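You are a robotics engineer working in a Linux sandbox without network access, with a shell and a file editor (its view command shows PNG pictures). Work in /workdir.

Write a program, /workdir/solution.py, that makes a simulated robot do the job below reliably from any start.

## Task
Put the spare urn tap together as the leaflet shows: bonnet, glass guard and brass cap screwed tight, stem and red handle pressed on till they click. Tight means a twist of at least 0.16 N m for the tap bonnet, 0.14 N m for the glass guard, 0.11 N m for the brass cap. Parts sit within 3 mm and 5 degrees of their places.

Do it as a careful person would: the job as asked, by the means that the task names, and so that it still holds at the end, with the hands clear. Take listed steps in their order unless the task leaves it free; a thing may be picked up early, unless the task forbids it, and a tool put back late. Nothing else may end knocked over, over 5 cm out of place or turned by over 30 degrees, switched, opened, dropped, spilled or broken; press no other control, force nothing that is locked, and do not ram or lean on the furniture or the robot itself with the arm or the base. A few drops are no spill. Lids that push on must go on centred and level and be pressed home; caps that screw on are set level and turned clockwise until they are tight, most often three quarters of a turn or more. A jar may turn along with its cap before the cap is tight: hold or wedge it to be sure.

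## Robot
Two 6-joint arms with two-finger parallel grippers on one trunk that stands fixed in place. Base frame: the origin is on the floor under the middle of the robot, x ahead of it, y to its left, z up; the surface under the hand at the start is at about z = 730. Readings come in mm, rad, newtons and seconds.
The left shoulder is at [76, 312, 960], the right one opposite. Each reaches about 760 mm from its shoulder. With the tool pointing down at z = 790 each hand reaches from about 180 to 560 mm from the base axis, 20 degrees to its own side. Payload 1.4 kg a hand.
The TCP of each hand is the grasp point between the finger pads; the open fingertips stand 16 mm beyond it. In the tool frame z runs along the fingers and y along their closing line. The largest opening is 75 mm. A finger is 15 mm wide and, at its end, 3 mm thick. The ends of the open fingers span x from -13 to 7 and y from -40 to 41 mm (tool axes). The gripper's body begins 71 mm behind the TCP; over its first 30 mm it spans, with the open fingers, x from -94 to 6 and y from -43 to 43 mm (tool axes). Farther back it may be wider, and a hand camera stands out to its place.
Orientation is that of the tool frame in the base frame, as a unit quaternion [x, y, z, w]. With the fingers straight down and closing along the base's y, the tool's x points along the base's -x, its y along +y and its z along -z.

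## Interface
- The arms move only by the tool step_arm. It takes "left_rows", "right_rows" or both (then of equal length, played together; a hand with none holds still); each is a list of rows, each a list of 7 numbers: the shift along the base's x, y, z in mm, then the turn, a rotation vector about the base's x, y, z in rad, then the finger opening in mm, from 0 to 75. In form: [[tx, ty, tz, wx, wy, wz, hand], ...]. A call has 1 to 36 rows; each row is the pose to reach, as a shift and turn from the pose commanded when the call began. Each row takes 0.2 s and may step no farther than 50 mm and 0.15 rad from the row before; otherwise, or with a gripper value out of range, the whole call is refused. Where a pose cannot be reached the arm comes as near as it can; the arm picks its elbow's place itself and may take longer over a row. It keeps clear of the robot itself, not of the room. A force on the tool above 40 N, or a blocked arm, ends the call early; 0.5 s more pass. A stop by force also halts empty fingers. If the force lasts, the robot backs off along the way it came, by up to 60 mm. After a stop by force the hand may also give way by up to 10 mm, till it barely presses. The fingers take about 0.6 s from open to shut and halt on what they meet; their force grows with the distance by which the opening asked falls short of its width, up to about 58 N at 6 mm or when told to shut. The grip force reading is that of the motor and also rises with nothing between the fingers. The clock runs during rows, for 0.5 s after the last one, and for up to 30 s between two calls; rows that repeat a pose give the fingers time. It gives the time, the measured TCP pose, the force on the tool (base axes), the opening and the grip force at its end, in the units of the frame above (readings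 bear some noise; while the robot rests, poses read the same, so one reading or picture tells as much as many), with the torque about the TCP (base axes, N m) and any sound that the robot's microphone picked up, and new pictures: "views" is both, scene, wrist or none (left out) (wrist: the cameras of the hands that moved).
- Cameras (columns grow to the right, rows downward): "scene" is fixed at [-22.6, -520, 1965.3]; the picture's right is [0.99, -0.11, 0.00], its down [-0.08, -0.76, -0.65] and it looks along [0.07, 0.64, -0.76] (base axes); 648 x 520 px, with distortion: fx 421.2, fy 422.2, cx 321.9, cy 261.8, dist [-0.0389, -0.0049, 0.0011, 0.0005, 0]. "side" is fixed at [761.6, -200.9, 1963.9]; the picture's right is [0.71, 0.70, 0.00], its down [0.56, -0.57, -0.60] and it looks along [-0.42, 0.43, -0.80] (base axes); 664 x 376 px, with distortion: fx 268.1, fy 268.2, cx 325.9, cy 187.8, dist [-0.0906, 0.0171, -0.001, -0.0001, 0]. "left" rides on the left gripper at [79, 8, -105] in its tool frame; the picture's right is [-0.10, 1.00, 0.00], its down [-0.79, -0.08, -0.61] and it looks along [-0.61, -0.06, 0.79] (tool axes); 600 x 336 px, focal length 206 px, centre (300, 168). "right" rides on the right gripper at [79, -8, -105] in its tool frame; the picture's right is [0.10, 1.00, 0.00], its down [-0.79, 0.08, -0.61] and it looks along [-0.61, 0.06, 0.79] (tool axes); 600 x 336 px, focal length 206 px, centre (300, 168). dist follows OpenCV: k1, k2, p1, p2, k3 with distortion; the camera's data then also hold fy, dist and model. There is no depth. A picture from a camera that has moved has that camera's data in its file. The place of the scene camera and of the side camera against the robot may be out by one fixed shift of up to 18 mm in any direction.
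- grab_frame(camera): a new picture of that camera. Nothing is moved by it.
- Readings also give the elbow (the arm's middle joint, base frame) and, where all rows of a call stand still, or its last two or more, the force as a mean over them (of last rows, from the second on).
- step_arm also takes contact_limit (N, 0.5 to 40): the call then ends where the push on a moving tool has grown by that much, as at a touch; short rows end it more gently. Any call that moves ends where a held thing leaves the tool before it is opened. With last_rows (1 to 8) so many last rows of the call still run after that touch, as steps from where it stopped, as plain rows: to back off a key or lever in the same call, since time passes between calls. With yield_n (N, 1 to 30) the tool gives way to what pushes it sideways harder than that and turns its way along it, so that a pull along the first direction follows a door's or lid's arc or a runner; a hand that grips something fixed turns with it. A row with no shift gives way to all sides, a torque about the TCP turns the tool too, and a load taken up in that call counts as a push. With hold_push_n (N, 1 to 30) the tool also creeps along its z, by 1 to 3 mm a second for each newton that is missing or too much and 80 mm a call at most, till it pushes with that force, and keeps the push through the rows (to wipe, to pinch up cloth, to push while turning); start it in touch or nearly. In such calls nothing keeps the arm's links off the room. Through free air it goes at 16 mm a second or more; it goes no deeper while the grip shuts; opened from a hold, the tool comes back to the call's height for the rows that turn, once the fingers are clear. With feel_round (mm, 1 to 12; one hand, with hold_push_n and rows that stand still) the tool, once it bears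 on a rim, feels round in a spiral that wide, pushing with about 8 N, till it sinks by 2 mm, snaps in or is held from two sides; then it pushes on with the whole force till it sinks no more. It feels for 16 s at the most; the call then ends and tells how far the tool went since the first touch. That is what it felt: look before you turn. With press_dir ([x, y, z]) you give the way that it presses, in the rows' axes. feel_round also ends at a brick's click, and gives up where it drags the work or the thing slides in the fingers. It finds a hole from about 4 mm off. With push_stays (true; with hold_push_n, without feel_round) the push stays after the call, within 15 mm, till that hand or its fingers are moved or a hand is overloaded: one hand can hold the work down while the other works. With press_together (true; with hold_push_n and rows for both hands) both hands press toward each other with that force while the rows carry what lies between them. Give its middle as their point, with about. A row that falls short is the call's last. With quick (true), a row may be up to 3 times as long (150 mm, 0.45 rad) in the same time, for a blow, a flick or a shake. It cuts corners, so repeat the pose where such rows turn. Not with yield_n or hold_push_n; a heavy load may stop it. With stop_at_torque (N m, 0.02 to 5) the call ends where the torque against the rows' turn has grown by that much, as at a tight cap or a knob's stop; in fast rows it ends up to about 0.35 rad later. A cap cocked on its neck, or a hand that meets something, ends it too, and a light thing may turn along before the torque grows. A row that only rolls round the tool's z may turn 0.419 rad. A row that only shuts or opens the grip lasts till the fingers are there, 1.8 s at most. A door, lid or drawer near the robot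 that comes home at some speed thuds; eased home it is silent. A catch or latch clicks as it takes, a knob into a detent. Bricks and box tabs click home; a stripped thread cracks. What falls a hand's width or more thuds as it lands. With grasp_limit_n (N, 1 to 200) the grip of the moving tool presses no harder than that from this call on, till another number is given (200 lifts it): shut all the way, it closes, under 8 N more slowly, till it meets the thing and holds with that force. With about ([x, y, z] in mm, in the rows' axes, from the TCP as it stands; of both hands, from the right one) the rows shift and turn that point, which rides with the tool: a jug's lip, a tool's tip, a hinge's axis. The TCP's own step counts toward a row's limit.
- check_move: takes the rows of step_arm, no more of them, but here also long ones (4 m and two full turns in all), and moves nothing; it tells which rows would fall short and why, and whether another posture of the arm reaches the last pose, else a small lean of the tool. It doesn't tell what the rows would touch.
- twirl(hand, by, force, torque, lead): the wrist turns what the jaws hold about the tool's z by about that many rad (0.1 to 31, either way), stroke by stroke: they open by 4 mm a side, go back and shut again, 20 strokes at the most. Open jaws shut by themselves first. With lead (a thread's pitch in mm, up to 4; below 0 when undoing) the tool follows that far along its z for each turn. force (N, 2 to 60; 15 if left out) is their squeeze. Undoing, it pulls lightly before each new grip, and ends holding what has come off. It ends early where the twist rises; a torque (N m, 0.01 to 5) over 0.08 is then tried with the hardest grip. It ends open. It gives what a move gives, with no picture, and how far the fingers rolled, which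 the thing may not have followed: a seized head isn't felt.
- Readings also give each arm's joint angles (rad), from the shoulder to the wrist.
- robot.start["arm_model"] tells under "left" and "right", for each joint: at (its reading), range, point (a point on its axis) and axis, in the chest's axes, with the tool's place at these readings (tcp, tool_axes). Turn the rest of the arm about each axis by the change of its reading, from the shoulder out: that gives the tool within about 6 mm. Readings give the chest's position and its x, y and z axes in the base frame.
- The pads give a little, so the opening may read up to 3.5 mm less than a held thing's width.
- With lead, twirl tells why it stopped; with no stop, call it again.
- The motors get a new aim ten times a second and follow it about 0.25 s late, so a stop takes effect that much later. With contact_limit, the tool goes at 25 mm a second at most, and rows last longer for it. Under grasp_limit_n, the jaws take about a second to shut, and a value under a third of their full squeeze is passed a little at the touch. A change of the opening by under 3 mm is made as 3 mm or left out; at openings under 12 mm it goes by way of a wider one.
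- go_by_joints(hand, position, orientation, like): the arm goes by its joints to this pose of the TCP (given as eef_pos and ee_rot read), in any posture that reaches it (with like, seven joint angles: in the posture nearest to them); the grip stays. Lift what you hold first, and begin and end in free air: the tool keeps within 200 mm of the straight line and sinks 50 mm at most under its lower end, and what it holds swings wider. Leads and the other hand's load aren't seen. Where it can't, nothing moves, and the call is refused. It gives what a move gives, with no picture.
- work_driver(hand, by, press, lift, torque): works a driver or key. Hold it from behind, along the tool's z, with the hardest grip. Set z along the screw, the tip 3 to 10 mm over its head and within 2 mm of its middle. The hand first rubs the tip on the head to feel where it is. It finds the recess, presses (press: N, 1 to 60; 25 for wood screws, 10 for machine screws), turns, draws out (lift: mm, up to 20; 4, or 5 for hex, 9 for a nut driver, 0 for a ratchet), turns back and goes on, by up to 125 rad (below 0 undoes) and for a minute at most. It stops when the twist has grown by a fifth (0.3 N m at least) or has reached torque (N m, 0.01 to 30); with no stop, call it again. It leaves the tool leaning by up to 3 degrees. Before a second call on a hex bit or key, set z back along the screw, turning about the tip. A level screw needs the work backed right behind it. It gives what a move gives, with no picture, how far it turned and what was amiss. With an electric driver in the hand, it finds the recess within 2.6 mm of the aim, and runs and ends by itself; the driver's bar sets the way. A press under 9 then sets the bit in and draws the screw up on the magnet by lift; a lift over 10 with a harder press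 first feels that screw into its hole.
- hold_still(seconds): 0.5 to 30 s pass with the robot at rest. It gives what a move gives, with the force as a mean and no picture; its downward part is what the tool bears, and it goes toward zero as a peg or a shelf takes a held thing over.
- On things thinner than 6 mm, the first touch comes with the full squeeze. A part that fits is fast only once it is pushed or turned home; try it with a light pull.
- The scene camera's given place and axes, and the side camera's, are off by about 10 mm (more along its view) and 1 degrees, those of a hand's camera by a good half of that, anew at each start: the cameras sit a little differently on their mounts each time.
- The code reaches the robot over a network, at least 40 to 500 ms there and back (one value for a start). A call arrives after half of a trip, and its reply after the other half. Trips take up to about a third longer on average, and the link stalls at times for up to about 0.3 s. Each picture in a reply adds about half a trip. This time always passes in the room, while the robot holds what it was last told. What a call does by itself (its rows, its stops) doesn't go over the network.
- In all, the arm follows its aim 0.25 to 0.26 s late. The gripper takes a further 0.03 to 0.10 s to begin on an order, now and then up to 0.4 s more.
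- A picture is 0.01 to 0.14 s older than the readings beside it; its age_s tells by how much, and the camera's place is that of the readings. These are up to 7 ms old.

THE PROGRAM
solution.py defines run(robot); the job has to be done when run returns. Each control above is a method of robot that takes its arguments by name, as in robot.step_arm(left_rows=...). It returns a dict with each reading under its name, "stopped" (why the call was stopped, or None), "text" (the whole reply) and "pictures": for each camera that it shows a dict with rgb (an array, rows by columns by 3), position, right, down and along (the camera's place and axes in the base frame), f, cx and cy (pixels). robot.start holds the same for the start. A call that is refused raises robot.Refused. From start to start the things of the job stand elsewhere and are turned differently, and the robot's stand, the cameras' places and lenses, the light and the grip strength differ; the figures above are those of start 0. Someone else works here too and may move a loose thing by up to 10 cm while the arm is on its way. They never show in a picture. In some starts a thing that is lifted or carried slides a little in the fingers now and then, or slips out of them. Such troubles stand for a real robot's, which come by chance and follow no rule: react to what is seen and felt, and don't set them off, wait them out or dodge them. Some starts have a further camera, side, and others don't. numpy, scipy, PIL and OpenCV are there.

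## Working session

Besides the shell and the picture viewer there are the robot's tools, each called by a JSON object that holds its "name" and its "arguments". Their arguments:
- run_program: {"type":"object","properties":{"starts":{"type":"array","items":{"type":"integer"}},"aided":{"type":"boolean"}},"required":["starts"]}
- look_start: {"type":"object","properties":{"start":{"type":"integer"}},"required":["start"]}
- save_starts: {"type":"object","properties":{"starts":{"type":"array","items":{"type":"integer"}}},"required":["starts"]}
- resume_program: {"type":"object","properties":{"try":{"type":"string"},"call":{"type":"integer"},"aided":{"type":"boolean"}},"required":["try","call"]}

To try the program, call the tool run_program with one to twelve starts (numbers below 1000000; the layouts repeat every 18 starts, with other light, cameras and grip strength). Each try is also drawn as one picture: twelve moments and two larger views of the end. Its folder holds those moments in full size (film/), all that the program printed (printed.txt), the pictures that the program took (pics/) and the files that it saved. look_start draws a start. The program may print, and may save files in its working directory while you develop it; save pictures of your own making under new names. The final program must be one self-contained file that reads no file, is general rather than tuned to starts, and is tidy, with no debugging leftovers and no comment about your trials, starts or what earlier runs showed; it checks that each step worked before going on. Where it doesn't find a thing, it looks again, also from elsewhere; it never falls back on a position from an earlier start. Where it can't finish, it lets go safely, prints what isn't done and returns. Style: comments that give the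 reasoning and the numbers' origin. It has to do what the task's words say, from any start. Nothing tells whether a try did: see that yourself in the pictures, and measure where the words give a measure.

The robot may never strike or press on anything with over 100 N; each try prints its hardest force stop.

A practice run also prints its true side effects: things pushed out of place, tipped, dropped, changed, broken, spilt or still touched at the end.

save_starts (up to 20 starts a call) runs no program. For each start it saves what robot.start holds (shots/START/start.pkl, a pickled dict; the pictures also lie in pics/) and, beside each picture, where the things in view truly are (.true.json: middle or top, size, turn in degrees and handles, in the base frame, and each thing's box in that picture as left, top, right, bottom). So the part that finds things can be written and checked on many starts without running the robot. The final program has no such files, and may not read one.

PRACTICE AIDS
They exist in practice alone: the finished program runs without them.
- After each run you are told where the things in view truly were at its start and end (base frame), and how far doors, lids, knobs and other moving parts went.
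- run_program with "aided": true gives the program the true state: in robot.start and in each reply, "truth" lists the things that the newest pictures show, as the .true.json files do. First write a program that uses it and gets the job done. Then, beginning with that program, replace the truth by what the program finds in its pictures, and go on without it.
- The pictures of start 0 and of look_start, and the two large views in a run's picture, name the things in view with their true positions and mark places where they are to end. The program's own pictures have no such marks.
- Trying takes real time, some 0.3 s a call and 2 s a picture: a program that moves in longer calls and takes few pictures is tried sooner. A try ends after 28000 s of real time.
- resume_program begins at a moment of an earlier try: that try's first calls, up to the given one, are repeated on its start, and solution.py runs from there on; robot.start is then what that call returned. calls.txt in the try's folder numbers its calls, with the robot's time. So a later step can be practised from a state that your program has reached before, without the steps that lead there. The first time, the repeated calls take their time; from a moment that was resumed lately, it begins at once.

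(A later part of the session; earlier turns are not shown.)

```bash
cd /workdir && cat src/g_bench.py src/h_plan.py
```

```text
# ----------------------------------------------------------------------------------------------
# The bench: looking, and finding things
# ----------------------------------------------------------------------------------------------
def on_table(shift, rotation):
    """The doubt of a thing that can only slide and turn on the table."""
    return spread([shift, shift, 0.2], np.array([0.02, 0.02, rotation]))


def spots(views, material, size, level, count, middle, extent):
    """The poses at which a patch of this colour and size, at this height, suits the views."""
    cell = np.clip(min(size) / 6, 2, 4)
    xs, ys = (np.arange(-e, e, cell) + m for m, e in zip(middle, extent))
    grid = np.stack([*np.meshgrid(xs, ys), np.full((len(ys), len(xs)), level)], -1)
    votes, weights = 0, 0.4 if len(views) > 1 else 1e-3
    for view in views:
        coarse = view.open_to(grid[::2, ::2].reshape(-1, 3)).reshape(len(ys[::2]), -1)
        coarse = cv2.erode(coarse.astype(np.uint8), None)
        weight = np.kron(coarse, np.ones((2, 2)))[:len(ys), :len(xs)] * (
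            200 / norm(grid - view.T[:3, 3], axis=2)) ** 2
        votes = votes + weight * (sample(view.likeness(material), view.project(grid)) - 0.2)
        weights = weights + weight
    half = int(np.hypot(*size) / 2 / cell) + 5
    u, v = np.meshgrid(*[np.arange(-half, half + 1) * cell] * 2)
    yaws = np.arange(0, 180, 180 if size[0] == size[1] else 7.5) * DEG
    scores = []
    for yaw in yaws:
        beyond = np.maximum(abs(u * np.cos(yaw) + v * np.sin(yaw)) - size[0] / 2,
                            abs(v * np.cos(yaw) - u * np.sin(yaw)) - size[1] / 2)
        inside, rim = beyond <= 0, (beyond > 2) & (beyond < 10)
        scores.append(cv2.filter2D(votes / weights, -1, inside / inside.sum() - rim / rim.sum() / 2,
                                   borderType=cv2.BORDER_CONSTANT))
    scores, found = np.array(scores), []
    while len(found) < count and scores.max() > 0.1:
        k, row, column = np.unravel_index(scores.argmax(), scores.shape)
        found.append(pose(grid[row, column], turn(yaws[k] * Z)))
        scores[:, norm(grid - grid[row, column], axis=2) < max(0.6 * size[0], 15)] = 0
    return found


class Bench:
    AREA = (480, 0), (230, 500)  # middle and half size of the part of the table that is searched

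    def __init__(self, robot):
        self.robot, self.world = robot, World()
        self.stand = Thing(self.world, "stand", STAND)
        self.boards = [Thing(self.world, "board", shape) for shape in BOARDS]
        self.parts = {name: Thing(self.world, name, shape) for name, shape in PARTS.items()}
        self.arms = [Arm(self, side) for side in ("left", "right")]
        self.probe = Thing(self.world, "probe", None)
        self.cameras = [Thing(self.world, "view", None) for _ in range(16)]
        self.last_view = None

    def call(self, control, **arguments):
        reply = getattr(self.robot, control)(**arguments)
        for arm in self.arms:
            arm.note(reply)
        return reply

    def other(self, arm):
        return self.arms[arm is self.arms[0]]

    def thing(self, name):
        return self.stand if name == "stand" else self.parts[name]

    def obstacles(self, *but):
        return [thing for thing in [self.stand, *self.boards, *self.parts.values()]
                if thing.known and not isinstance(thing.holder, Arm) and thing not in but]

    def snap(self, arm):
        """A new picture. The filter goes on improving the poses of the last sixteen."""
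        view = View(self.robot.grab_frame(camera=arm.side)["pictures"][arm.side], arm.camera.T)
        view.camera = self.cameras.pop(0)
        self.cameras.append(view.camera)
        view.camera.mark(arm.camera)
        view.arm = arm
        other = self.other(arm)
        view.hands = [(arm.shape, inv(arm.camera.local)),
                      (bulk(round(other.opening)), inv(view.T) @ other.T)]
        self.last_view = view
        return self.stage(view)

    def stage(self, view):
        """Brings a view's pose and screens up to date with the estimates."""
        view.T = view.camera.T
        view.screens = [(shape, view.T @ T) for shape, T in view.hands] + [
            (thing.shape, thing.T) for thing in [self.stand, *self.boards, *self.parts.values()]
            if thing.known]
        return view

    def sight(self, view, thing, least=0.4, starts=(None,)):
        """Learns from a thing's edges in a view, if they are where they can be."""
        depth = carry(inv(self.stage(view).T), thing.place)[2]
        if not thing.known or depth < 40 or not view.within(
                view.project(thing.place), -view.f * thing.shape.radius / depth / 2):
            return Fit(thing.shape, [], thing.T, np.eye(6), reaches=())
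        fit = max((self.world.fit(thing, view, start) for start in starts),
                  key=lambda fit: fit.support)
        fit.good = fit.support >= least and fit.seen >= 0.15
        if fit.good:
            self.world.learn(thing, view.camera, fit, thing.holder is view.arm)
        return fit

    def look(self, arm):
        """A picture, with its pose set right by the stand and the boards in it."""
        view = self.snap(arm)
        for thing in sorted([self.stand, *self.boards], key=lambda t: norm(t.place - arm.place)):
            fit = self.sight(view, thing)
            if fit.seen > 0.6 and fit.support < 0.3:  # it may have been moved
                self.find_fixture(view, thing, thing.place[:2], (130, 130))
        return self.stage(view)

    def calibrate(self, arm):
        """Finds the camera's seat on the hand from the outline of the fingers."""
        view = self.snap(arm)
        fingers = Thing(self.world, "fingers", Shape(finger_solids(arm.opening)))
        fingers.put(arm.T, spread(0.1, 0.02), arm)
        doubt = self.world.doubt(fingers, arm.camera)
        fits = []
        for depth in (-10, 0, 10):  # the seat is least sure along the line of sight
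            start = shifted(arm.T, view.T[:3, 2] * depth)
            view.screens = [(Shape([PALM]), start)]
            fits.append(Fit(fingers.shape, [view], arm.T, doubt, start,
                            (20, 14, 10, 7, 5, 3.1, 3.1, 3.1)))
        fit = max(fits, key=lambda f: f.support)
        if fit.support > 0.4:
            self.world.learn(fingers, arm.camera, fit)
        return fit

    def viewpoint(self, arm, point, distance, azimuth, tilt, roll=0.0, off=18 * DEG, aside=0.0):
        """The tool's pose for seeing a point just beyond the fingertips, which are 33 degrees
        off the tool's z as seen from the camera."""
        R = facing(azimuth, tilt, roll)
        sight = turn(-off * Y) @ [0, np.sin(aside), np.cos(aside)]
        return pose(point - R @ (distance * sight + arm.camera.local[:3, 3]), R)

    def vantage(self, arm, points, merit, distances, ignored=()):
        """The tool's pose from which its camera sees these points best; merit rates the lines of
        sight. None if there is no such pose."""
        middle, other, things = points.mean(0), self.other(arm), self.obstacles()
        bodies = other.body(other.T)
        tools = np.array([
            self.viewpoint(arm, middle, distance, arm.azimuth(middle) + azimuth * DEG, tilt * DEG,
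                           aside=aside * DEG) for distance, azimuth, tilt, aside in
            product(distances, range(-75, 76, 15), range(-15, 70, 12), (-35, 0, 35))])
        sights = middle - (tools @ arm.camera.local)[:, :3, 3]
        scores = merit(sights / norm(sights, axis=1)[:, None]) / norm(sights, axis=1)
        scores *= ramp(arm.chain.room(arm.chain.solve(tools)), 0.1, 0.3)
        probe, best, chosen = copy(self.last_view), 0, None
        for k in np.argsort(-scores):
            T = tools[k]
            if scores[k] <= best:
                break
            if arm.apart(T, bodies) < 30 or arm.clearance(T, arm.opening, things) < 20:
                continue
            probe.T = T @ arm.camera.local
            probe.screens = [(arm.shape, T), (bulk(round(other.opening)), other.T)] + [
                (thing.shape, thing.T) for thing in things if thing not in ignored]
            score = scores[k] * probe.open_to(points).mean() ** 2
            if score > best:
                best, chosen = score, T
        return chosen

    def find_fixture(self, view, thing, middle, extent):
        """Seeks the stand or a board by its plate's colour, and learns from the best fit."""
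        material, corners = thing.shape.solids[0]
        size, top = np.ptp(corners, axis=0)[:2], corners[:, 2].max()
        best, least = None, 0.45
        for spot in spots([view], material, size, TABLE + top, 1, middle, extent):
            # The stand may face any way; the boards lie with their pegs as seen from the robot.
            yaw = wrap(heading(spot[:3, 0]), np.pi)
            for more in np.arange(4 if thing is self.stand else 1) * np.pi / 2:
                self.probe.put(pose([*spot[:2, 3], TABLE], turn((yaw + more) * Z)), on_table(0, 0))
                lean = self.world.doubt(self.probe, view.camera) * np.c_[[0, 0, 1, 1, 1, 0]]
                fit = Fit(thing.shape, [view], self.probe.T, np.c_[on_table(8, 4), lean],
                          reaches=(12, 9, 7, 5, 4, 3, 2, 1.5, 1.5))
                if fit.support > least and fit.seen > 0.35:
                    best, least = fit, fit.support
        if best is not None:
            thing.put(pose([*best.T[:2, 3], TABLE], turn(heading(best.T[:3, 0]) * Z)),
                      on_table(40, 10))
            self.world.learn(thing, view.camera, best)
            self.stage(view)

    def ground(self, point):
        """The height of what a part at this point would rest on."""
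        for fixture in [self.stand, *self.boards]:
            corners = fixture.shape.solids[0][1]
            if fixture.known and (abs(carry(inv(fixture.T), point)) < corners.max(0))[:2].all():
                return TABLE + corners[:, 2].max() + 0.2
        return TABLE

    def guesses(self, part, views, middle, extent, count):
        """Poses in which a part may stand or lie, going by the colours in some views."""
        shape, material = part.shape, part.shape.materials[0]
        length, width = np.ptp(shape.corners[:, 2]), np.ptp(shape.corners[:, 0])
        slim = 2 * np.median(norm(shape.skin[:, :2], axis=1))
        squat = bool(length < 2.2 * width)
        ways = []
        for T in spots(views, material, (slim, slim) if squat else (length, slim),
                       TABLE + 6 + width / 2, count, middle, extent):
            lying = [turn(a * Z) for a in np.arange(0, 360, 30) * DEG] if squat else [
                T[:3, :3], T[:3, :3] @ turn(np.pi * Z)]
            # The handle lies on its wide face, across which its x runs.
            ways += [(T, R @ turn(np.pi / 2 * Y) @ turn(np.pi / 2 * Z), width) for R in lying]
        for T in spots(views, material, (slim, slim), TABLE + 6 + length / 2,
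                       count if squat else 2, middle, extent):
            leans = [turn(20 * DEG * turn(a * Z) @ X) for a in np.arange(0, 360, 90) * DEG]
            ways += [(T, R, length) for R in [np.eye(3), turn(np.pi * X)] + leans * squat]
        poses = [pose([*T[:2, 3], self.ground(T[:3, 3]) + tall / 2], R) for T, R, tall in ways]
        return [T for T in poses if all(
            thing.shape.distance(carry(inv(thing.T), T[None, :3, 3]))[0] > 0
            for thing in self.obstacles(part))]

    def search(self, part, views, middle=AREA[0], extent=AREA[1], count=3):
        """Fits of a loose part in some views, best first."""
        part.known, was_known = False, part.known
        for view in views:
            self.stage(view)

        def fit(guess, start, reaches, most, number):
            near = sorted((view for view in views if view.open_to(guess[None, :3, 3])[0]),
                          key=lambda view: norm(view.T[:3, 3] - guess[:3, 3]))[:number]
            # A thing's turn about its own axis hardly shows, so that is left as guessed.
            found = Fit(part.shape, near, guess, spread(4, np.array([12, 12, 1]), guess[:3, :3]),
                        start, reaches, most)
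            found.guess = guess
            return found

        def best(fits, count):
            kept = []
            for found in sorted(fits, key=lambda found: -found.support):
                if found.seen > 0.4 and not any(
                        norm(found.T[:3, 3] - other.T[:3, 3]) < 2
                        and angle(found.T[:3, 2], other.T[:3, 2]) < 10 * DEG for other in kept):
                    kept.append(found)
            return kept[:count]

        guesses = self.guesses(part, views, middle, extent, count) + [part.T] * was_known
        fits = best([fit(guess, guess, (7, 5, 3), 70, 2) for guess in guesses], 5)
        # The ends may have been mixed up, or the fit may hang on an edge beside the true one.
        starts = [(f.guess, f.T) for f in fits] + [(f.T @ FLIP, f.T @ FLIP) for f in fits[:2]] + [
            (f.guess, shifted(f.T, 5 * way)) for f in fits[:2] for way in (Z, -Z)]
        fits = [fit(*start, (6, 4, 3, 2, 2, 1.5, 1.5), 150, 3) for start in starts]
        part.known = was_known
        return best(fits, 8)
# ----------------------------------------------------------------------------------------------
# The steps of the leaflet, and the choice of how to hold each part
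# ----------------------------------------------------------------------------------------------
class Step:
    """How one part is fitted. Heights are in mm above the table.

    neck is the axis that it goes on, and home the height of its middle once it is fitted. gates
    are the tight places on its way down, as (what it meets, that thing's point, the height on
    the part's own axis that meets it). grips are the heights on its axis where it can be held,
    each with a cost. finish is "drop", "click" or "screw"."""

    def __init__(self, name, neck, home, gates, grips, squeeze, finish, tight=0.0):
        self.name, self.neck, self.home, self.gates = name, neck, home, gates
        self.grips, self.squeeze, self.finish, self.tight = grips, squeeze, finish, tight


STEPS = [
    Step("seat", TAP_NECK, 80, [("stand", TAP_NECK, -10)], {9: 0, 6: 0.5}, 12, "drop"),
    Step("stem", TAP_NECK, 105, [("seat", 14.1 * Z, -28.1)], 
         {1: 0, 10: 0, 20: 0.3, -9: 0.3}, 40, "click"),
    Step("spring", TAP_NECK, 105, [("stem", 28.1 * Z, -7.9)], {4: 0, 6: 0.3}, 10, "drop"),
    Step("bonnet", TAP_NECK, 96, [("stem", 28.1 * Z, 15), ("stand", TAP_NECK, -19.9)],
         {14: 0, -7: 0.3}, 25, "screw", 0.16),
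    Step("handle", TAP_NECK, 153, [("stem", 28.1 * Z, -27.9)], {5: 0, 16: 0.3, -5: 0.3}, 40,
         "click"),
    Step("bush", GLASS_NECK, 83, [("stand", GLASS_NECK, -6.8)], {6: 0}, 12, "drop"),
    Step("tube", GLASS_NECK, 123, [("bush", 6.8 * Z, -45)], {15: 0, 30: 0.2, 0: 0.3}, 15, "drop"),
    Step("guard", GLASS_NECK, 128, [("tube", 45 * Z, -48.3), ("stand", GLASS_NECK, -48.3)],
         {5: 0, 20: 0.3, 33: 0.8}, 35, "screw", 0.14),
    Step("cap", GLASS_NECK, 177, [("guard", 48.3 * Z, -8)], {3: 0}, 25, "screw", 0.11)]
SPINS = np.array([pose(axes=turn(a * Z)) for a in np.arange(0, 360, 10) * DEG])
REGRASP = 3.0  # the cost of setting a part down and taking it anew


def backed(T, share=1.0):
    """A pose on the way by which the fingers come to a part and leave it: back and up."""
    T = T.copy()
    T[..., :3, 3] += share * (30 * Z - 20 * T[..., :3, 2])
    return T


class Grasp:
    """A way to hold a part. held is the part's pose in the tool's frame, but for its spin."""

    def __init__(self, arm, held, width, cost=0.0):
        self.arm, self.held, self.width, self.cost = arm, held, width, cost
        self.opening = width + 8

    @classmethod
    def all(cls, arms, step):
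        """The pads close across the part's axis, whose lower end leans from the fingers' way
        toward the camera. The deeper the part lies between the pads, the safer it is."""
        skin, grasps = PARTS[step.name].skin, []
        for height, cost in step.grips.items():
            for spin in SPINS[:10:9] if step.name == "handle" else SPINS[:1]:
                width = np.ptp(skin[abs(skin[:, 2] - height) < 5] @ spin[1, :3])
                hand = bulk(round(width))
                for lean, depth in product(np.arange(-172.5, 180, 7.5), (8, 11, 13.5)):
                    held = pose((-1.5, 0, depth), turn((lean + 180) * DEG * Y)) @ pose(
                        -height * Z) @ spin
                    if hand.distance(carry(held, skin)).min() > -1:
                        grasps += [cls(arm, held, width, cost + (depth - 8) / 8) for arm in arms]
        return grasps

    def tools(self, P, spins=SPINS):
        """The tool's poses with the part at P (one pose or a stack), for each spin."""
        return P[..., None, :, :] @ spins @ inv(self.held)

    def strain(self, tools):
        """The cost of tool poses by joints and table alone."""
        chain = self.arm.chain
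        q = chain.solve(tools)
        room = chain.room(q)
        corners = bulk(round(self.opening)).hull
        low = (tools[..., 2, :3] @ corners.T).min(-1) + tools[..., 2, 3] - TABLE
        cost = 0.2 / np.maximum(room, 0.01) + 0.5 * q[..., 4] ** 2 + 0.1 * q[..., 5] ** 2
        return np.where((room > 0.08) & (low > 0.5), cost, np.inf)

    def crowding(self, T, things):
        """The cost of the hand's nearness to things, at T and on its way there."""
        cost = 0.0
        for at in (T, backed(T, 0.3), backed(T)):
            for thing in things:
                gap = self.arm.clearance(at, self.opening, [thing], floor=0)
                if thing.shape in BOARDS:  # the fingertips may come close to what a part lies on
                    gap = min(gap + 3.5, 2 + self.arm.clearance(
                        at, self.opening, [thing], floor=0, above=TABLE + BOARD_TOP + 2))
                if gap < (-4 if thing.name in PARTS and thing.holder is None else 2):
                    return np.inf
                cost = max(cost, max(0, 6 - gap) ** 2 / 8)
        return cost

    def best(self, poses, things, spins=SPINS, limit=np.inf):
        """The cheapest spin for holding the part at all these poses: its cost, and the tool's
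        pose at the last of them."""
        tools = self.tools(np.array(poses), spins)
        strain = self.strain(np.concatenate([tools, backed(tools[-1:])])).max(0)
        best = np.inf, None
        for k in np.argsort(strain):
            if strain[k] >= min(limit, best[0]):
                break
            cost = strain[k] + self.crowding(tools[-1, k], things)
            if cost < best[0]:
                best = cost, tools[-1, k]
        return best


class Plan:
    """How a part gets from where it lies to its place: in one grasp, or by way of the table.

    The necks are far out, so the hand must lean forward there by 30 degrees or more. A part that
    can't be taken in such a grasp is first laid on the free table, turned to suit."""

    def __init__(self, bench, step):
        self.bench, self.step, self.part = bench, step, bench.parts[step.name]
        self.things = bench.obstacles(self.part)
        self.grasps = Grasp.all(bench.arms, step)
        self.spins = SPINS[::18] if step.name == "handle" else SPINS
        self.rests = self.free_rests()
        own = np.array([grasp.cost for grasp in self.grasps])[:, None]
        self.rest_costs = np.array([grasp.strain(grasp.tools(self.rests, self.spins)).min(1)
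                                    for grasp in self.grasps]) + own
        self.final = np.array([self.fitting(grasp)[0] for grasp in self.grasps])
        self.to_go = self.final
        for _ in range(3):
            self.worth = REGRASP + (self.rest_costs + self.to_go[:, None]).min(0)
            self.to_go = np.minimum(self.final, (self.rest_costs + self.worth).min(1))

    def free_rests(self):
        """Poses in which the part can be left on the free table in front of the boards."""
        corners = self.part.shape.corners
        ways = [turn(a * Z) @ turn(np.pi / 2 * Y) @ turn(np.pi / 2 * Z)
                for a in np.arange(0, 360, 30) * DEG]
        if np.ptp(corners[:, 2]) < 1.5 * np.ptp(corners[:, 0]):
            ways.append(np.eye(3))
        places = [np.array([x, y, TABLE]) for x, y in
                  ((290, 0), (300, 170), (300, -170), (310, 300), (310, -300))]
        return np.array([pose(place - (corners @ R[2]).min() * Z, R) for R in ways
                         for place in places if all(
            thing.shape.distance(carry(inv(thing.T), [place]))[0] > 60 for thing in self.things)])

    def at_height(self, height):
        return self.bench.stand.T @ pose([*self.step.neck[:2], height])

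    def lowest(self, grasp):
        """The height of the part's middle when it is home or the fingers are on the neck."""
        tips = carry(inv(grasp.held), gripper(round(grasp.width)).corners)
        tips = tips[norm(tips[:, :2], axis=1) < 30]
        return max(self.step.home, self.step.neck[2] + 2 - tips[:, 2].min())

    def fitting(self, grasp):
        """The cost of fitting the part in this grasp, and the tool's pose at the end of it."""
        lean = angle(-grasp.held[:3, 2], Z)
        if lean > 100 * DEG:
            return np.inf, None
        thing, point, meets = self.step.gates[-1]
        depth = carry(self.bench.thing(thing).T, point)[2] - TABLE - meets - self.lowest(grasp)
        if depth < 2:  # it would be let go before it is in
            return np.inf, None
        thing, point, meets = self.step.gates[0]
        top = carry(self.bench.thing(thing).T, point)[2] - TABLE - self.part.shape.corners[:, 2].min()
        cost, T = grasp.best([self.at_height(top + 20), self.at_height(self.lowest(grasp))],
                             self.things, self.spins)
        return cost + lean ** 2 + 2 / depth, T

    def take(self):
        """The grasp to take the part in, and the tool's pose for it."""
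        P = self.part.T
        poses = [shifted(P, 35 * Z), P]
        bounds = self.to_go + [grasp.cost + grasp.strain(grasp.tools(np.array(poses), self.spins)
                                                         ).max(0).min() for grasp in self.grasps]
        best = np.inf, None, None
        for k in np.argsort(bounds):
            if bounds[k] >= best[0]:
                break
            grasp, rest = self.grasps[k], self.to_go[k] + self.grasps[k].cost
            cost, T = grasp.best(poses, self.things, self.spins, best[0] - rest)
            if cost + rest < best[0]:
                best = cost + rest, grasp, T
        if best[1] is None:
            raise Trouble(f"no hand can take the {self.part.name} where it lies")
        self.cost = best[0]
        return best[1:]

    def leave(self, grasp):
        """The cost of going on by way of the table, and the tool's pose for setting down."""
        best = np.inf, None
        for k in np.argsort(self.worth):
            cost, T = grasp.best([self.rests[k]], self.things, self.spins, best[0] - self.worth[k])
            if cost + self.worth[k] < best[0]:
                best = cost + self.worth[k], T
        return best

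    def upright(self):
        """The grasps from above or from the side of the part where it stands, and the tool's
        poses and their strain for each spin."""
        for grasp in self.grasps:
            if grasp.held[2, 2] < -0.2:
                tools = grasp.tools(self.part.T, self.spins)
                yield grasp, tools, grasp.strain(np.array([tools, backed(tools)])).max(0)

    def pushing(self):
        """The grasp, and the tool's pose, in which a push strains the soft wrist least."""
        choices = [(grasp.cost + cost + grasp.arm.chain.leverage(T, self.part.place) / 20, grasp, T)
                   for grasp, tools, strain in self.upright()
                   for T, cost in zip(tools, strain) if cost < np.inf]
        best = np.inf, None, None
        for cost, grasp, T in sorted(choices, key=lambda choice: choice[0]):
            if cost < best[0]:
                best = min(best, (cost + grasp.crowding(T, self.things), grasp, T),
                           key=lambda choice: choice[0])
        if best[1] is None:
            raise Trouble(f"no hand can press on the {self.part.name}")
        return best[1:]

    def turning(self):
        """The grasp that allows the longest stroke, and the tool's poses along it, clockwise."""
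        def longest(costs):
            runs = [list(takewhile(lambda k: costs[k] < 4, range(first, first - 12, -1)))
                    for first in range(len(costs))]
            run = min(runs, key=lambda run: sum(costs[k] / 6 - 1 for k in run))
            return sum(costs[k] / 6 - 1 for k in run), run

        choices = [(longest(strain)[0] + 2 * grasp.cost, grasp, tools, strain)
                   for grasp, tools, strain in self.upright()]
        best = 0, None, []
        for bound, grasp, tools, strain in sorted(choices, key=lambda choice: choice[0])[:40]:
            if bound < best[0] - 0.5:
                cost, run = longest([cost + grasp.crowding(T, self.things) if cost < 4 else cost
                                     for T, cost in zip(tools, strain)])
                best = min(best, (cost + 2 * grasp.cost, grasp, tools[run]),
                           key=lambda choice: choice[0])
        if len(best[2]) < 3:
            raise Trouble(f"no hand can turn the {self.part.name}")
        return best[1:]
```

```bash
cd /workdir && cat src/i_find.py src/j_handle.py src/k_fit.py exp/e6.py exp/e8.py exp/devlib.py exp/ev.sh
```

```text
# ----------------------------------------------------------------------------------------------
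# Finding the stand and the parts
# ----------------------------------------------------------------------------------------------
def home(arm):
    return pose([270, arm.sign * 380, 930], facing(0))


def go(arm, T, opening=None):
    """Travels, after sending the other arm home if it is in the way."""
    other = arm.bench.other(arm)
    bodies = other.body(other.T)
    if min(arm.apart(P, bodies) for P in arm.sweep(arm.T, T)[2:] + [T]) < 25 and not other.load:
        other.travel(home(other))
    arm.travel(T, opening)


def peek(arm, point, distance, azimuth, tilt):
    """A look at a point, from farther off or leaning more than asked where that is needed."""
    bench = arm.bench
    tools = (bench.viewpoint(arm, np.array(point), distance + back, azimuth * DEG,
                             (tilt + more) * DEG)
             for back in range(0, 100, 15) for more in range(0, 45, 5))
    for T in tools:
        if arm.room(T) > 0.1 and arm.clearance(T, arm.opening, bench.obstacles()) > 25:
            go(arm, T)
            break
    return bench.look(arm)


def survey(bench):
    """Finds the fixtures, and then the parts, in a round of pictures by each hand."""
    for arm in bench.arms:
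        arm.play(arm.sweep(arm.aim, home(arm)))
        for opening in (75, 20):
            arm.grip(opening)
            bench.calibrate(arm)
        arm.grip(0)
    for arm, board in zip(bench.arms, bench.boards):
        for x, y in ((540, 110), (540, 240), (480, 20), (600, 180)):
            if not (board.known and bench.stand.known):
                view = peek(arm, (x, arm.sign * y, TABLE), 400, -arm.sign * 15, 15)
                if not board.known:
                    bench.find_fixture(view, board, (480, arm.sign * 220), (230, 280))
                if not bench.stand.known:
                    bench.find_fixture(view, bench.stand, *bench.AREA)
        if not (board.known and bench.stand.known):
            raise Trouble("the stand or a board is not in sight")
        arm.travel(home(arm))
    # The tube stands tall in its cup, and is hard to see from afar.
    bench.parts["tube"].put(bench.boards[1].T @ pose(TUBE_CUP + 45 * Z), spread(1, 2))
    views = sum((tour(arm, board) for arm, board in zip(bench.arms, bench.boards)), [])
    # What is easy to tell goes first, so that it isn't taken for something else.
    for name in ("handle", "bush", "cap", "bonnet", "seat", "stem", "guard", "tube", "spring"):
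        part = bench.parts[name]
        fits = bench.search(part, views)
        part.leads = [fit.T[:3, 3] for fit in fits]
        if fits and fits[0].support > 0.3 and not part.known:
            part.put(fits[0].T, spread(2, 5))


def tour(arm, board):
    """Pictures of a board, of the table around it and of the stand's near side."""
    side, stand = arm.sign, arm.bench.stand
    views = [peek(arm, board.place + [x, side * y, 0], 230, side * azimuth, 5 + x / 5)
             for x, y, azimuth in ((60, 50, 20), (-60, 50, 15), (-60, -50, -15), (60, -50, -15),
                                   (0, 0, 0))]
    views.append(peek(arm, stand.place + 20 * Z, 300, -side * 35, 15))
    views.append(peek(arm, stand.place + 40 * Z, 240, -side * 50, 40))
    arm.travel(home(arm))
    return views


def close_looks(bench, part, middle):
    """Two pictures of a place from near by, with lines of sight well apart."""
    arm = min(bench.arms, key=lambda arm: norm(arm.chain.base - middle) + 1e3 * len(arm.load))
    reach = min(part.shape.radius, 25)
    points = middle + box((-reach, reach), (-reach, reach), (5,))
    views = []

    def merit(sights):
        steep = np.exp(-((sights[:, 2] + 0.75) / 0.3) ** 2)  # some 50 degrees down
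        return steep * np.prod([ramp(1 - sights @ unit(middle - view.T[:3, 3]), -0.02, 0.35)
                                for view in views], axis=0)

    for _ in range(2):
        T = bench.vantage(arm, points, merit, (150, 180, 220, 280), [part])
        if T is not None:
            go(arm, T)
            views.append(bench.look(arm))
    return views


def plainness(part):
    """The share of a part's outline that shows as edges, at the least, where it truly is."""
    return {"glass": 0.12, "chrome": 0.28, "white": 0.32}.get(part.shape.materials[0], 0.42)


def identify(bench, part, views, middle):
    """Puts the part where near views show it, the right way round; False if they don't."""
    fits = bench.search(part, views, middle[:2], (40, 40))
    fits = [fit for fit in fits[:5] if fit.support > max(plainness(part), 0.6 * fits[0].support)]
    if not fits:
        return False
    poses = [fit.T for fit in fits]
    costs = sum(misfits(part.shape, poses, view) for view in views)
    T = poses[np.argmin(costs - [2 * fit.support for fit in fits])]
    if part.name in ("spring", "tube") and T[2, 2] < 0:  # their two ends are alike
        T = T @ FLIP
    part.put(T, spread(2, 5))
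    for view in views:
        bench.sight(view, part, plainness(part))
    return True


def locate(bench, part):
    """Makes sure of where a loose part is and which way round."""
    leads, tried = [part.place] * part.known + part.leads, []
    while leads and len(tried) < 6:
        middle = leads.pop(0)
        if any(norm(middle - place) < 20 for place in tried):
            continue
        tried.append(middle)
        views = close_looks(bench, part, middle)
        if identify(bench, part, views, middle):
            return
        part.known = False
        leads = [fit.T[:3, 3] for fit in bench.search(part, views, middle[:2], (150, 150))[:1]
                 if fit.support > 0.8 * plainness(part)] + leads
    raise Trouble(f"the {part.name} is not in sight")
# ----------------------------------------------------------------------------------------------
# Taking and laying down parts
# ----------------------------------------------------------------------------------------------
def slack(arm, shift, rotation):
    """The doubt of a part between the pads, which leave it free only in their own plane."""
    return spread([shift, 0.1, shift], rotation * np.array([0.15, 1, 0.15]), arm.T[:3, :3])


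def see_held(bench, view, part):
    """Fits a held part, also as it would be if it had swung between the pads."""
    tool = part.holder.T
    starts = [turned_about(part.T, tool[:3, 3] + 10 * tool[:3, 2], turn(a * DEG * tool[:3, 1]))
              for a in (0, -9, 9)]
    return bench.sight(view, part, 0.8 * plainness(part), starts)


def clasp(arm, part, grasp, squeeze):
    """Shuts the fingers on a part, which they square up."""
    arm.grip(0, squeeze)
    if abs(arm.opening + 1 - grasp.width) > 3.5:  # the pads give by about a millimetre
        arm.grip(grasp.opening)
        arm.slide(backed(arm.T), step=10)
        raise Trouble(f"the fingers missed the {part.name}")
    held = inv(arm.T) @ part.T
    held[:3, :3] = swing(held[:3, 2], held[:3, 2] * [1, 0, 1]) @ held[:3, :3]
    held[1, 3] = 0
    part.put(arm.T @ held, slack(arm, 1, 3), arm)


def reach_for(bench, part, grasp, T):
    """Brings the open fingers round a part, looking again and again, as it may be moved."""
    arm, planned = grasp.arm, part.T

    def goal(share):
        R = swing(planned[:3, 2], part.T[:3, 2]) @ T[:3, :3]
        return backed(pose(part.place - R @ grasp.held[:3, 3], R), share)

    def check():
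        part.loosen(spread(0.5, 1) if part.holder is None else spread(0.1, 0.3))
        if not bench.sight(bench.look(arm), part, 0.8 * plainness(part)).good and not part.holder:
            arm.slide(goal(1), step=10)
            raise Trouble(f"the {part.name} is not where it was")

    go(arm, goal(1), grasp.opening)
    check()
    arm.slide(goal(0.45), step=10)
    check()
    arm.glide(goal(0.12), step=5)
    check()
    # A thin part that lies is held best with the fingertips right down on what it lies on.
    deeper = 2 * (abs(part.T[2, 2]) < 0.7 and grasp.width < 18)
    if not arm.glide(shifted(goal(0), -deeper * Z), step=2.5):
        arm.relax()  # pressing would drag the board along


def take(bench, part, grasp, T, squeeze):
    arm = grasp.arm
    reach_for(bench, part, grasp, T)
    clasp(arm, part, grasp, squeeze)
    arm.slide(shifted(arm.T, 35 * Z), step=8)
    inspect(bench, arm, part)


def inspect(bench, arm, part):
    """Looks at how the part sits in the hand."""
    part.loosen(slack(arm, 1, 3))
    if not see_held(bench, bench.look(arm), part).good:
        raise Trouble(f"the {part.name} is not in the hand as it should be")


def let_go(arm, part, opening, holder=None):
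    """Opens the hand and draws it back."""
    part.put(part.T, spread(1, 2), holder)
    arm.grip(opening)
    arm.slide(backed(arm.T), step=10)


def lay(bench, part, grasp, T):
    """Sets the part down on the table."""
    arm = grasp.arm
    go(arm, shifted(T, 20 * Z))
    inspect(bench, arm, part)
    above = carry(part.T, part.shape.corners)[:, 2].min() - TABLE
    if not arm.glide(shifted(arm.T, -(above + 1.5) * Z), step=4):
        arm.relax()
    let_go(arm, part, grasp.opening)
# ----------------------------------------------------------------------------------------------
# Fitting a part
# ----------------------------------------------------------------------------------------------
class Fitting:
    """Brings a part that is in the hand down onto its neck, with both hands' cameras watching."""

    def __init__(self, plan, grasp, T):
        self.plan, self.bench, self.step, self.part = plan, plan.bench, plan.step, plan.part
        self.grasp, self.arm, self.axes = grasp, grasp.arm, T[:3, :3]
        self.observer = None

    @property
    def height(self):
        return self.part.place[2] - self.bench.stand.place[2]

    def gate(self, number):
        """A gate's place, and the height of the part's middle as it gets there."""
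        name, point, meets = self.step.gates[number]
        place = carry(self.bench.thing(name).T, point)
        return place, place[2] - self.bench.stand.place[2] - meets

    def tool(self, height, over):
        """The tool's pose with the part upright at this height, over that point."""
        held = self.part.local
        R = swing(self.axes @ held[:3, 2], self.bench.stand.T[:3, 2]) @ self.axes
        return pose([*over[:2], self.bench.stand.place[2] + height] - R @ held[:3, 3], R)

    def post_observer(self, place):
        """The hand's own camera can't tell distance well; the other one looks from the side."""
        bench, other = self.bench, self.bench.other(self.arm)
        own = unit((place - self.arm.camera.place) * [1, 1, 0])
        points = place + lathe([(-3, 8), (10, 8), (20, 8)], sides=4)

        def merit(sights):
            return abs(np.cross(own, sights)[:, 2]) * np.exp(-((sights[:, 2] + 0.45) / 0.5) ** 2)

        other.grip(0)
        T = bench.vantage(other, points, merit, (150, 180, 220, 280),
                          [bench.thing(gate[0]) for gate in self.step.gates])
        if T is not None:
            other.travel(T)
            self.observer = other

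    def watch(self, shift=0.5):
        bench, part = self.bench, self.part
        part.loosen(slack(self.arm, shift, 2 * shift))
        for arm in filter(None, (self.observer, self.arm)):
            view = bench.look(arm)
            for name, _, _ in self.step.gates:
                if name in PARTS:
                    bench.sight(view, bench.parts[name], plainness(bench.parts[name]))
            see_held(bench, view, part)

    def approach(self):
        place, _ = self.gate(0)
        top = place[2] - self.bench.stand.place[2] - self.part.shape.corners[:, 2].min()
        go(self.arm, self.tool(top + 20, place))
        inspect(self.bench, self.arm, self.part)
        self.arm.slide(self.tool(top + 10, place))
        self.post_observer(place)
        self.watch(2)

    def enter(self, number, until):
        """Passes a gate, and goes on down to a height."""
        arm = self.arm
        place, meets = self.gate(number)
        arm.glide(self.tool(meets + 3, place))
        self.watch()
        place, meets = self.gate(number)
        arm.glide(self.tool(meets + 1, place))
        arm.settle(self.tool(self.height, place), 0.4)
        if not arm.glide(self.tool(max(until, meets - 2), place), step=2):
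            arm.glide(self.tool(max(until, meets - 2), place), step=2, touch=6)
        return arm.glide(shifted(arm.T, (until - self.height) * Z), step=3, touch=6)

    def release(self):
        """Lets go; the part is then upright on its neck, and only its height is unsure."""
        spin = pose(axes=turn(heading(inv(self.bench.stand.T)[:3, :3] @ self.part.T[:3, 0]) * Z))
        height = self.step.home if self.step.finish == "drop" else self.height
        let_go(self.arm, self.part, self.grasp.opening, self.bench.stand)
        self.part.put(self.plan.at_height(height) @ spin, spread([0.3, 0.3, 2], 1), self.bench.stand)
        for arm in filter(None, (self.arm, self.observer)):
            self.bench.sight(self.bench.look(arm), self.part, plainness(self.part))

    def regrip(self, grasp, T, squeeze):
        if grasp.arm is not self.arm:
            self.arm.travel(home(self.arm))
            self.observer = None
        self.grasp, self.arm, self.axes = grasp, grasp.arm, T[:3, :3]
        reach_for(self.bench, self.part, grasp, T)
        clasp(self.arm, self.part, grasp, squeeze)
def fetch(b,st):
    part=b.parts[st.name]
    for attempt in range(6):
        try:
            locate(b,part);say('located',show(part.T),err(b,part))
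            pl=Plan(b,st);g,T=pl.take();say('plan',g.arm.side,'alpha',np.arctan2(-g.held[0,2],-g.held[2,2])/DEG,g.held[:3,3],'cost',pl.cost,'w',g.width)
            take(b,part,g,T,st.squeeze)
        except Trouble as e:
            say('TROUBLE',e)
            if part.holder is None: continue
        g=Grasp(g.arm,part.local,g.width);c,T=pl.fitting(g);c2,T2=pl.leave(g);say('fit cost',c,'leave',c2)
        if c<c2+1: return pl,g,T
        lay(b,part,g,T2)
    raise Trouble('no')
def put_in(b,st):
    say('=====',st.name);pl,g,T=fetch(b,st);f=Fitting(pl,g,T);f.approach()
    for k in range(len(st.gates)):
        until=f.gate(k+1)[1]+4 if k+1<len(st.gates) else pl.lowest(g)-2*(st.finish!='drop')
        ok=f.enter(k,until);say('entered',ok,round(f.height,1),'gate',round(f.gate(k)[1],1),'until',round(until,1),tru(st.name))
    f.watch();return f
def done(f):
    b=f.bench
    if f.part.holder is not b.stand: f.release()
    say('DONE',f.step.name,tru(f.step.name),round(f.height,1),'stand',tru('stand'));checkpoint(b,f.step.name)
def click(f):
    f.arm.relax();f.release();g,T=f.plan.pushing();say('pushing',g.arm.side,np.arctan2(-g.held[0,2],-g.held[2,2])/DEG,g.held[:3,3],'lever',g.arm.chain.leverage(T,f.part.place))
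    f.regrip(g,T,200);a=f.arm;base=a.aim;pt=a.reading[:3,3]+f.part.place-a.place
    for F in (5,10,15,20,25,30,35,40,45,50):
        r=a.play(line(a.aim,a.chain.pressing(base,pt,F),5,.03));say('push',F,round(f.height,1),a.force,'CLICK'*('click' in r['text']),r['stopped'])
        if 'click' in r['text'] or r['stopped']: break
    if not r['stopped']: a.play(line(a.aim,base,8,.05))
    f.watch()
def main(robot):
    b=Bench(robot);survey(b);say([(n,err(b,p) if p.known else None) for n,p in b.parts.items()])
    checkpoint(b,'survey')
    done(put_in(b,STEPS[0]))
    f=put_in(b,STEPS[1]);click(f);done(f)
    done(put_in(b,STEPS[2]))
    done(put_in(b,STEPS[3]))
# ---- development only: logging and truth
import pickle, builtins, traceback, time, resource
cv2.setNumThreads(0)
_f=open('out.txt','a')
def say(*a): builtins.print(*a,file=_f,flush=True)
np.set_printoptions(suppress=True,precision=2,linewidth=200)
TRUTH={};VIEWS=[];B=[];START=[];RECS=[]
NAMES={'seat':'silicone seat','stem':'tap stem','spring':'tap spring','bonnet':'tap bonnet','handle':'red tap handle','bush':'rubber bush','tube':'sight glass tube','guard':'glass guard','cap':'brass cap','stand':'tap service stand'}
class Spy:
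    def __init__(s,robot):
        s.robot=robot;s.start=robot.start;s.Refused=robot.Refused;s.n=0;s.tr(robot.start)
    def tr(s,r):
        for t in r.get('truth',[]) or []:
            o=TRUTH.get(t['name'])
            if o and norm(np.array(o['centre'])-t['centre'])>4 and not any(NAMES[p.name]==t['name'] for a in (B[0].arms if B else []) for p in a.load): say('    TRUTH moved',t['name'],o['centre'],t['centre'],'tilt',t['tilt'])
            TRUTH[t['name']]=t
    def __getattr__(s,name):
        def f(**k):
            r=getattr(s.robot,name)(**k);s.n+=1;s.last=r
            if name!='grab_frame':
                h=k.get('hand') or ('left' if 'left_rows' in k else 'right');rows=k.get(h+'_rows')
                opt={a:(np.round(b,2).tolist() if not isinstance(b,str) else b) for a,b in k.items() if not a.endswith('_rows') and a!='hand'}
                extra=[l for l in r['text'].split('\n') if l and not l.startswith(('left_','right_','time_s','chest')) and 'joints allow' not in l]
                say(f'  #{s.n} t{r["time_s"]:.0f} {name[:4]} {h[0]}',(len(rows),np.round(rows[-1],1).tolist()) if rows else '',opt or '','p',np.array(r[h+'_eef_pos']),'F',np.array(r[h+'_force']),'T',np.array(r[h+'_torque']),'op',r[h+'_opening'],r[h+'_grasp_force'],r['stopped'] or '',extra or '',lag(h,k,r))
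            s.tr(r);return r
        return f
def lag(h,k,r):
    if not B or h+'_rows' not in k: return ''
    a=B[0].arms[h=='right'];t=twist_to(moved(a.aim,np.array(k[h+'_rows'][-1][:6])),read_pose(r,h));return 'lag '+str((t*[1,1,1,57,57,57]).round(1))
def tru(n):
    t=TRUTH.get(NAMES[n]);return t and (t['centre'],t['yaw'],t['tilt'])
def show(T): return f'{T[:3,3].round(1)} z{T[:3,2].round(2)} yaw{heading(T[:3,0])/DEG:.1f}'
def keep(view,name,items=(),c=None,r=60,size=400):
    im=np.clip(255*(np.maximum(view.image,0)/1.35)**0.7,0,255).astype('uint8')[...,::-1].copy()
    if c is None: s=size/600*1.5;M=np.array([[-s,0,599*s],[0,-s,335*s]]);wh=(int(600*s),int(336*s))
    else:
        d=norm(c-view.T[:3,3]);s=size/2/(r*view.f/d);u=view.project(c);M=np.array([[-s,0,size/2+s*u[0]],[0,-s,size/2+s*u[1]]]);wh=(size,size)
    o=cv2.warpAffine(im,M,wh,flags=cv2.INTER_CUBIC)
    for shape,T in items:
        e=Edges(shape,T,view,120 if shape is not STAND else 600)
        for uv,ou in zip(e.uv,e.outer):
            x,y=np.round(M@[uv[0],uv[1],1]).astype(int)
            if 0<=x<o.shape[1] and 0<=y<o.shape[0]: o[y:y+2,x:x+2]=(0,255,0) if ou else (255,0,255)
    VIEWS.append(name);cv2.imwrite(f'v{name}.jpg',o)
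def run(robot):
    t0=time.time();START.append({k:v for k,v in robot.start.items()})
    try: main(Spy(robot))
    except Exception: say(traceback.format_exc());builtins.print(traceback.format_exc()[-200:])
    say('real',round(time.time()-t0),'cpu',round(time.process_time()),'MB',resource.getrusage(0).ru_maxrss//1000)
    if B: refresh(B[0]);pickle.dump(RECS,open('recs.pkl','wb'))
def refresh(b):
    for c in b.cameras:
        if hasattr(c,'rec') and (c.rec['n']>=b.robot.n-12 or b.robot.n<60):
            c.rec['T']=c.T;c.rec['things']={t.name+str(k)*(t.name=='board'):(t.T,t.holder is b.stand) for k,t in enumerate([*b.boards,b.stand,*b.parts.values()]) if t.known}
_bi=Bench.__init__
def _b(self,robot): _bi(self,robot);B.append(self)
Bench.__init__=_b
_snap=Bench.snap
def _s(self,arm):
    refresh(self);v=_snap(self,arm);v.n=self.robot.n;v.side=arm.side;o=self.other(arm);p=self.robot.last['pictures'][arm.side]
    v.rec=dict(n=v.n,side=arm.side,pic={k:p[k] for k in('f','cx','cy')},T=v.T,truth=dict(TRUTH),hands=[(round(2*arm.opening)/2,v.hands[0][1]),(round(o.opening),v.hands[1][1])],tag='',things={});RECS.append(v.rec);v.camera.rec=v.rec;return v
Bench.snap=_s
def checkpoint(b,name):
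    th=b.world.things;ix=lambda h:None if h is None else ('a',b.arms.index(h)) if h in b.arms else ('t',th.index(h))
    D=dict(n=b.robot.n,mean=b.world.mean,cov=b.world.cov,things=[(t.name,t.slot,t.local,t.known,ix(t.holder),getattr(t,'leads',[])) for t in th],arms=[(a.aim,a.reading,a.ordered) for a in b.arms],start=START[0],views=[th.index(c) for c in b.cameras],truth=TRUTH)
    pickle.dump(D,open(f'ck_{name}.pkl','wb'));say('CHECKPOINT',name,'call',b.robot.n)
def restore(robot,path):
    D=pickle.load(open(path,'rb'));now=robot.start;robot.start=D['start'];b=Bench(robot);th=b.world.things;robot.n=D['n'];TRUTH.update(D['truth']);START[0]=D['start']
    for t,(name,slot,local,known,h,leads) in zip(th,D['things']):
        t.slot,t.local,t.known,t.leads=slot,local,known,leads;t.holder=None if h is None else b.arms[h[1]] if h[0]=='a' else th[h[1]]
    b.world.mean,b.world.cov=D['mean'],D['cov']
    for a,(aim,reading,ordered) in zip(b.arms,D['arms']): a.aim,a.reading,a.ordered=aim,reading,ordered;a.note(now)
    b.cameras=[th[k] for k in D['views']];b.last_view=View(D['start']['pictures']['left'],np.eye(4))
    return b
_sight=Bench.sight
def _si(self,view,thing,*a,**k):
    T0=thing.T;f=_sight(self,view,thing,*a,**k)
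    if thing.name in PARTS:
        say(f'    sight {view.side[0]} {thing.name} sup{f.support:.2f} seen{f.seen:.2f}','' if f.good else 'BAD','moved',(twist_to(T0,thing.T)*[1,1,1,57,57,57]).round(1),'err',err(self,thing))
        self.stage(view);keep(view,f'{view.n:04d}{view.side[0]}_{thing.name}{f.support:.2f}',[(thing.shape,thing.T)]+[(STAND,self.stand.T)]*bool(norm(thing.place-self.stand.place)<230),thing.place,thing.shape.radius+22,300)
    return f
Bench.sight=_si
def err(b,thing):
    t=TRUTH.get(NAMES[thing.name]);s=TRUTH.get(NAMES['stand'])
    if not t or not s: return ''
    return f"{(thing.place-carry(b.stand.T,[0,3,46])+s['centre']-t['centre']).round(1)} tilt{angle(thing.T[:3,2],Z)/DEG:.0f}:{t['tilt']} z{t['centre'][2]-730:.0f}"
#!/bin/bash
# ev.sh RUNPREFIX [pattern] : event lines of all starts of a run
for d in /workdir/runs/$1*; do echo "## $(basename $d)"; grep -a "${2:-TROUBLE\|Trouble\|Error\|=====\|^plan\|^push\|entered\|DONE\|^turn\|^real}" $d/out.txt | sed 's/  */ /g; s/\.0\b//g; s/\(\.[0-9][0-9]\)[0-9]*/\1/g' | cut -c1-130 | uniq -c | sed 's/^ *1 //'; done
```

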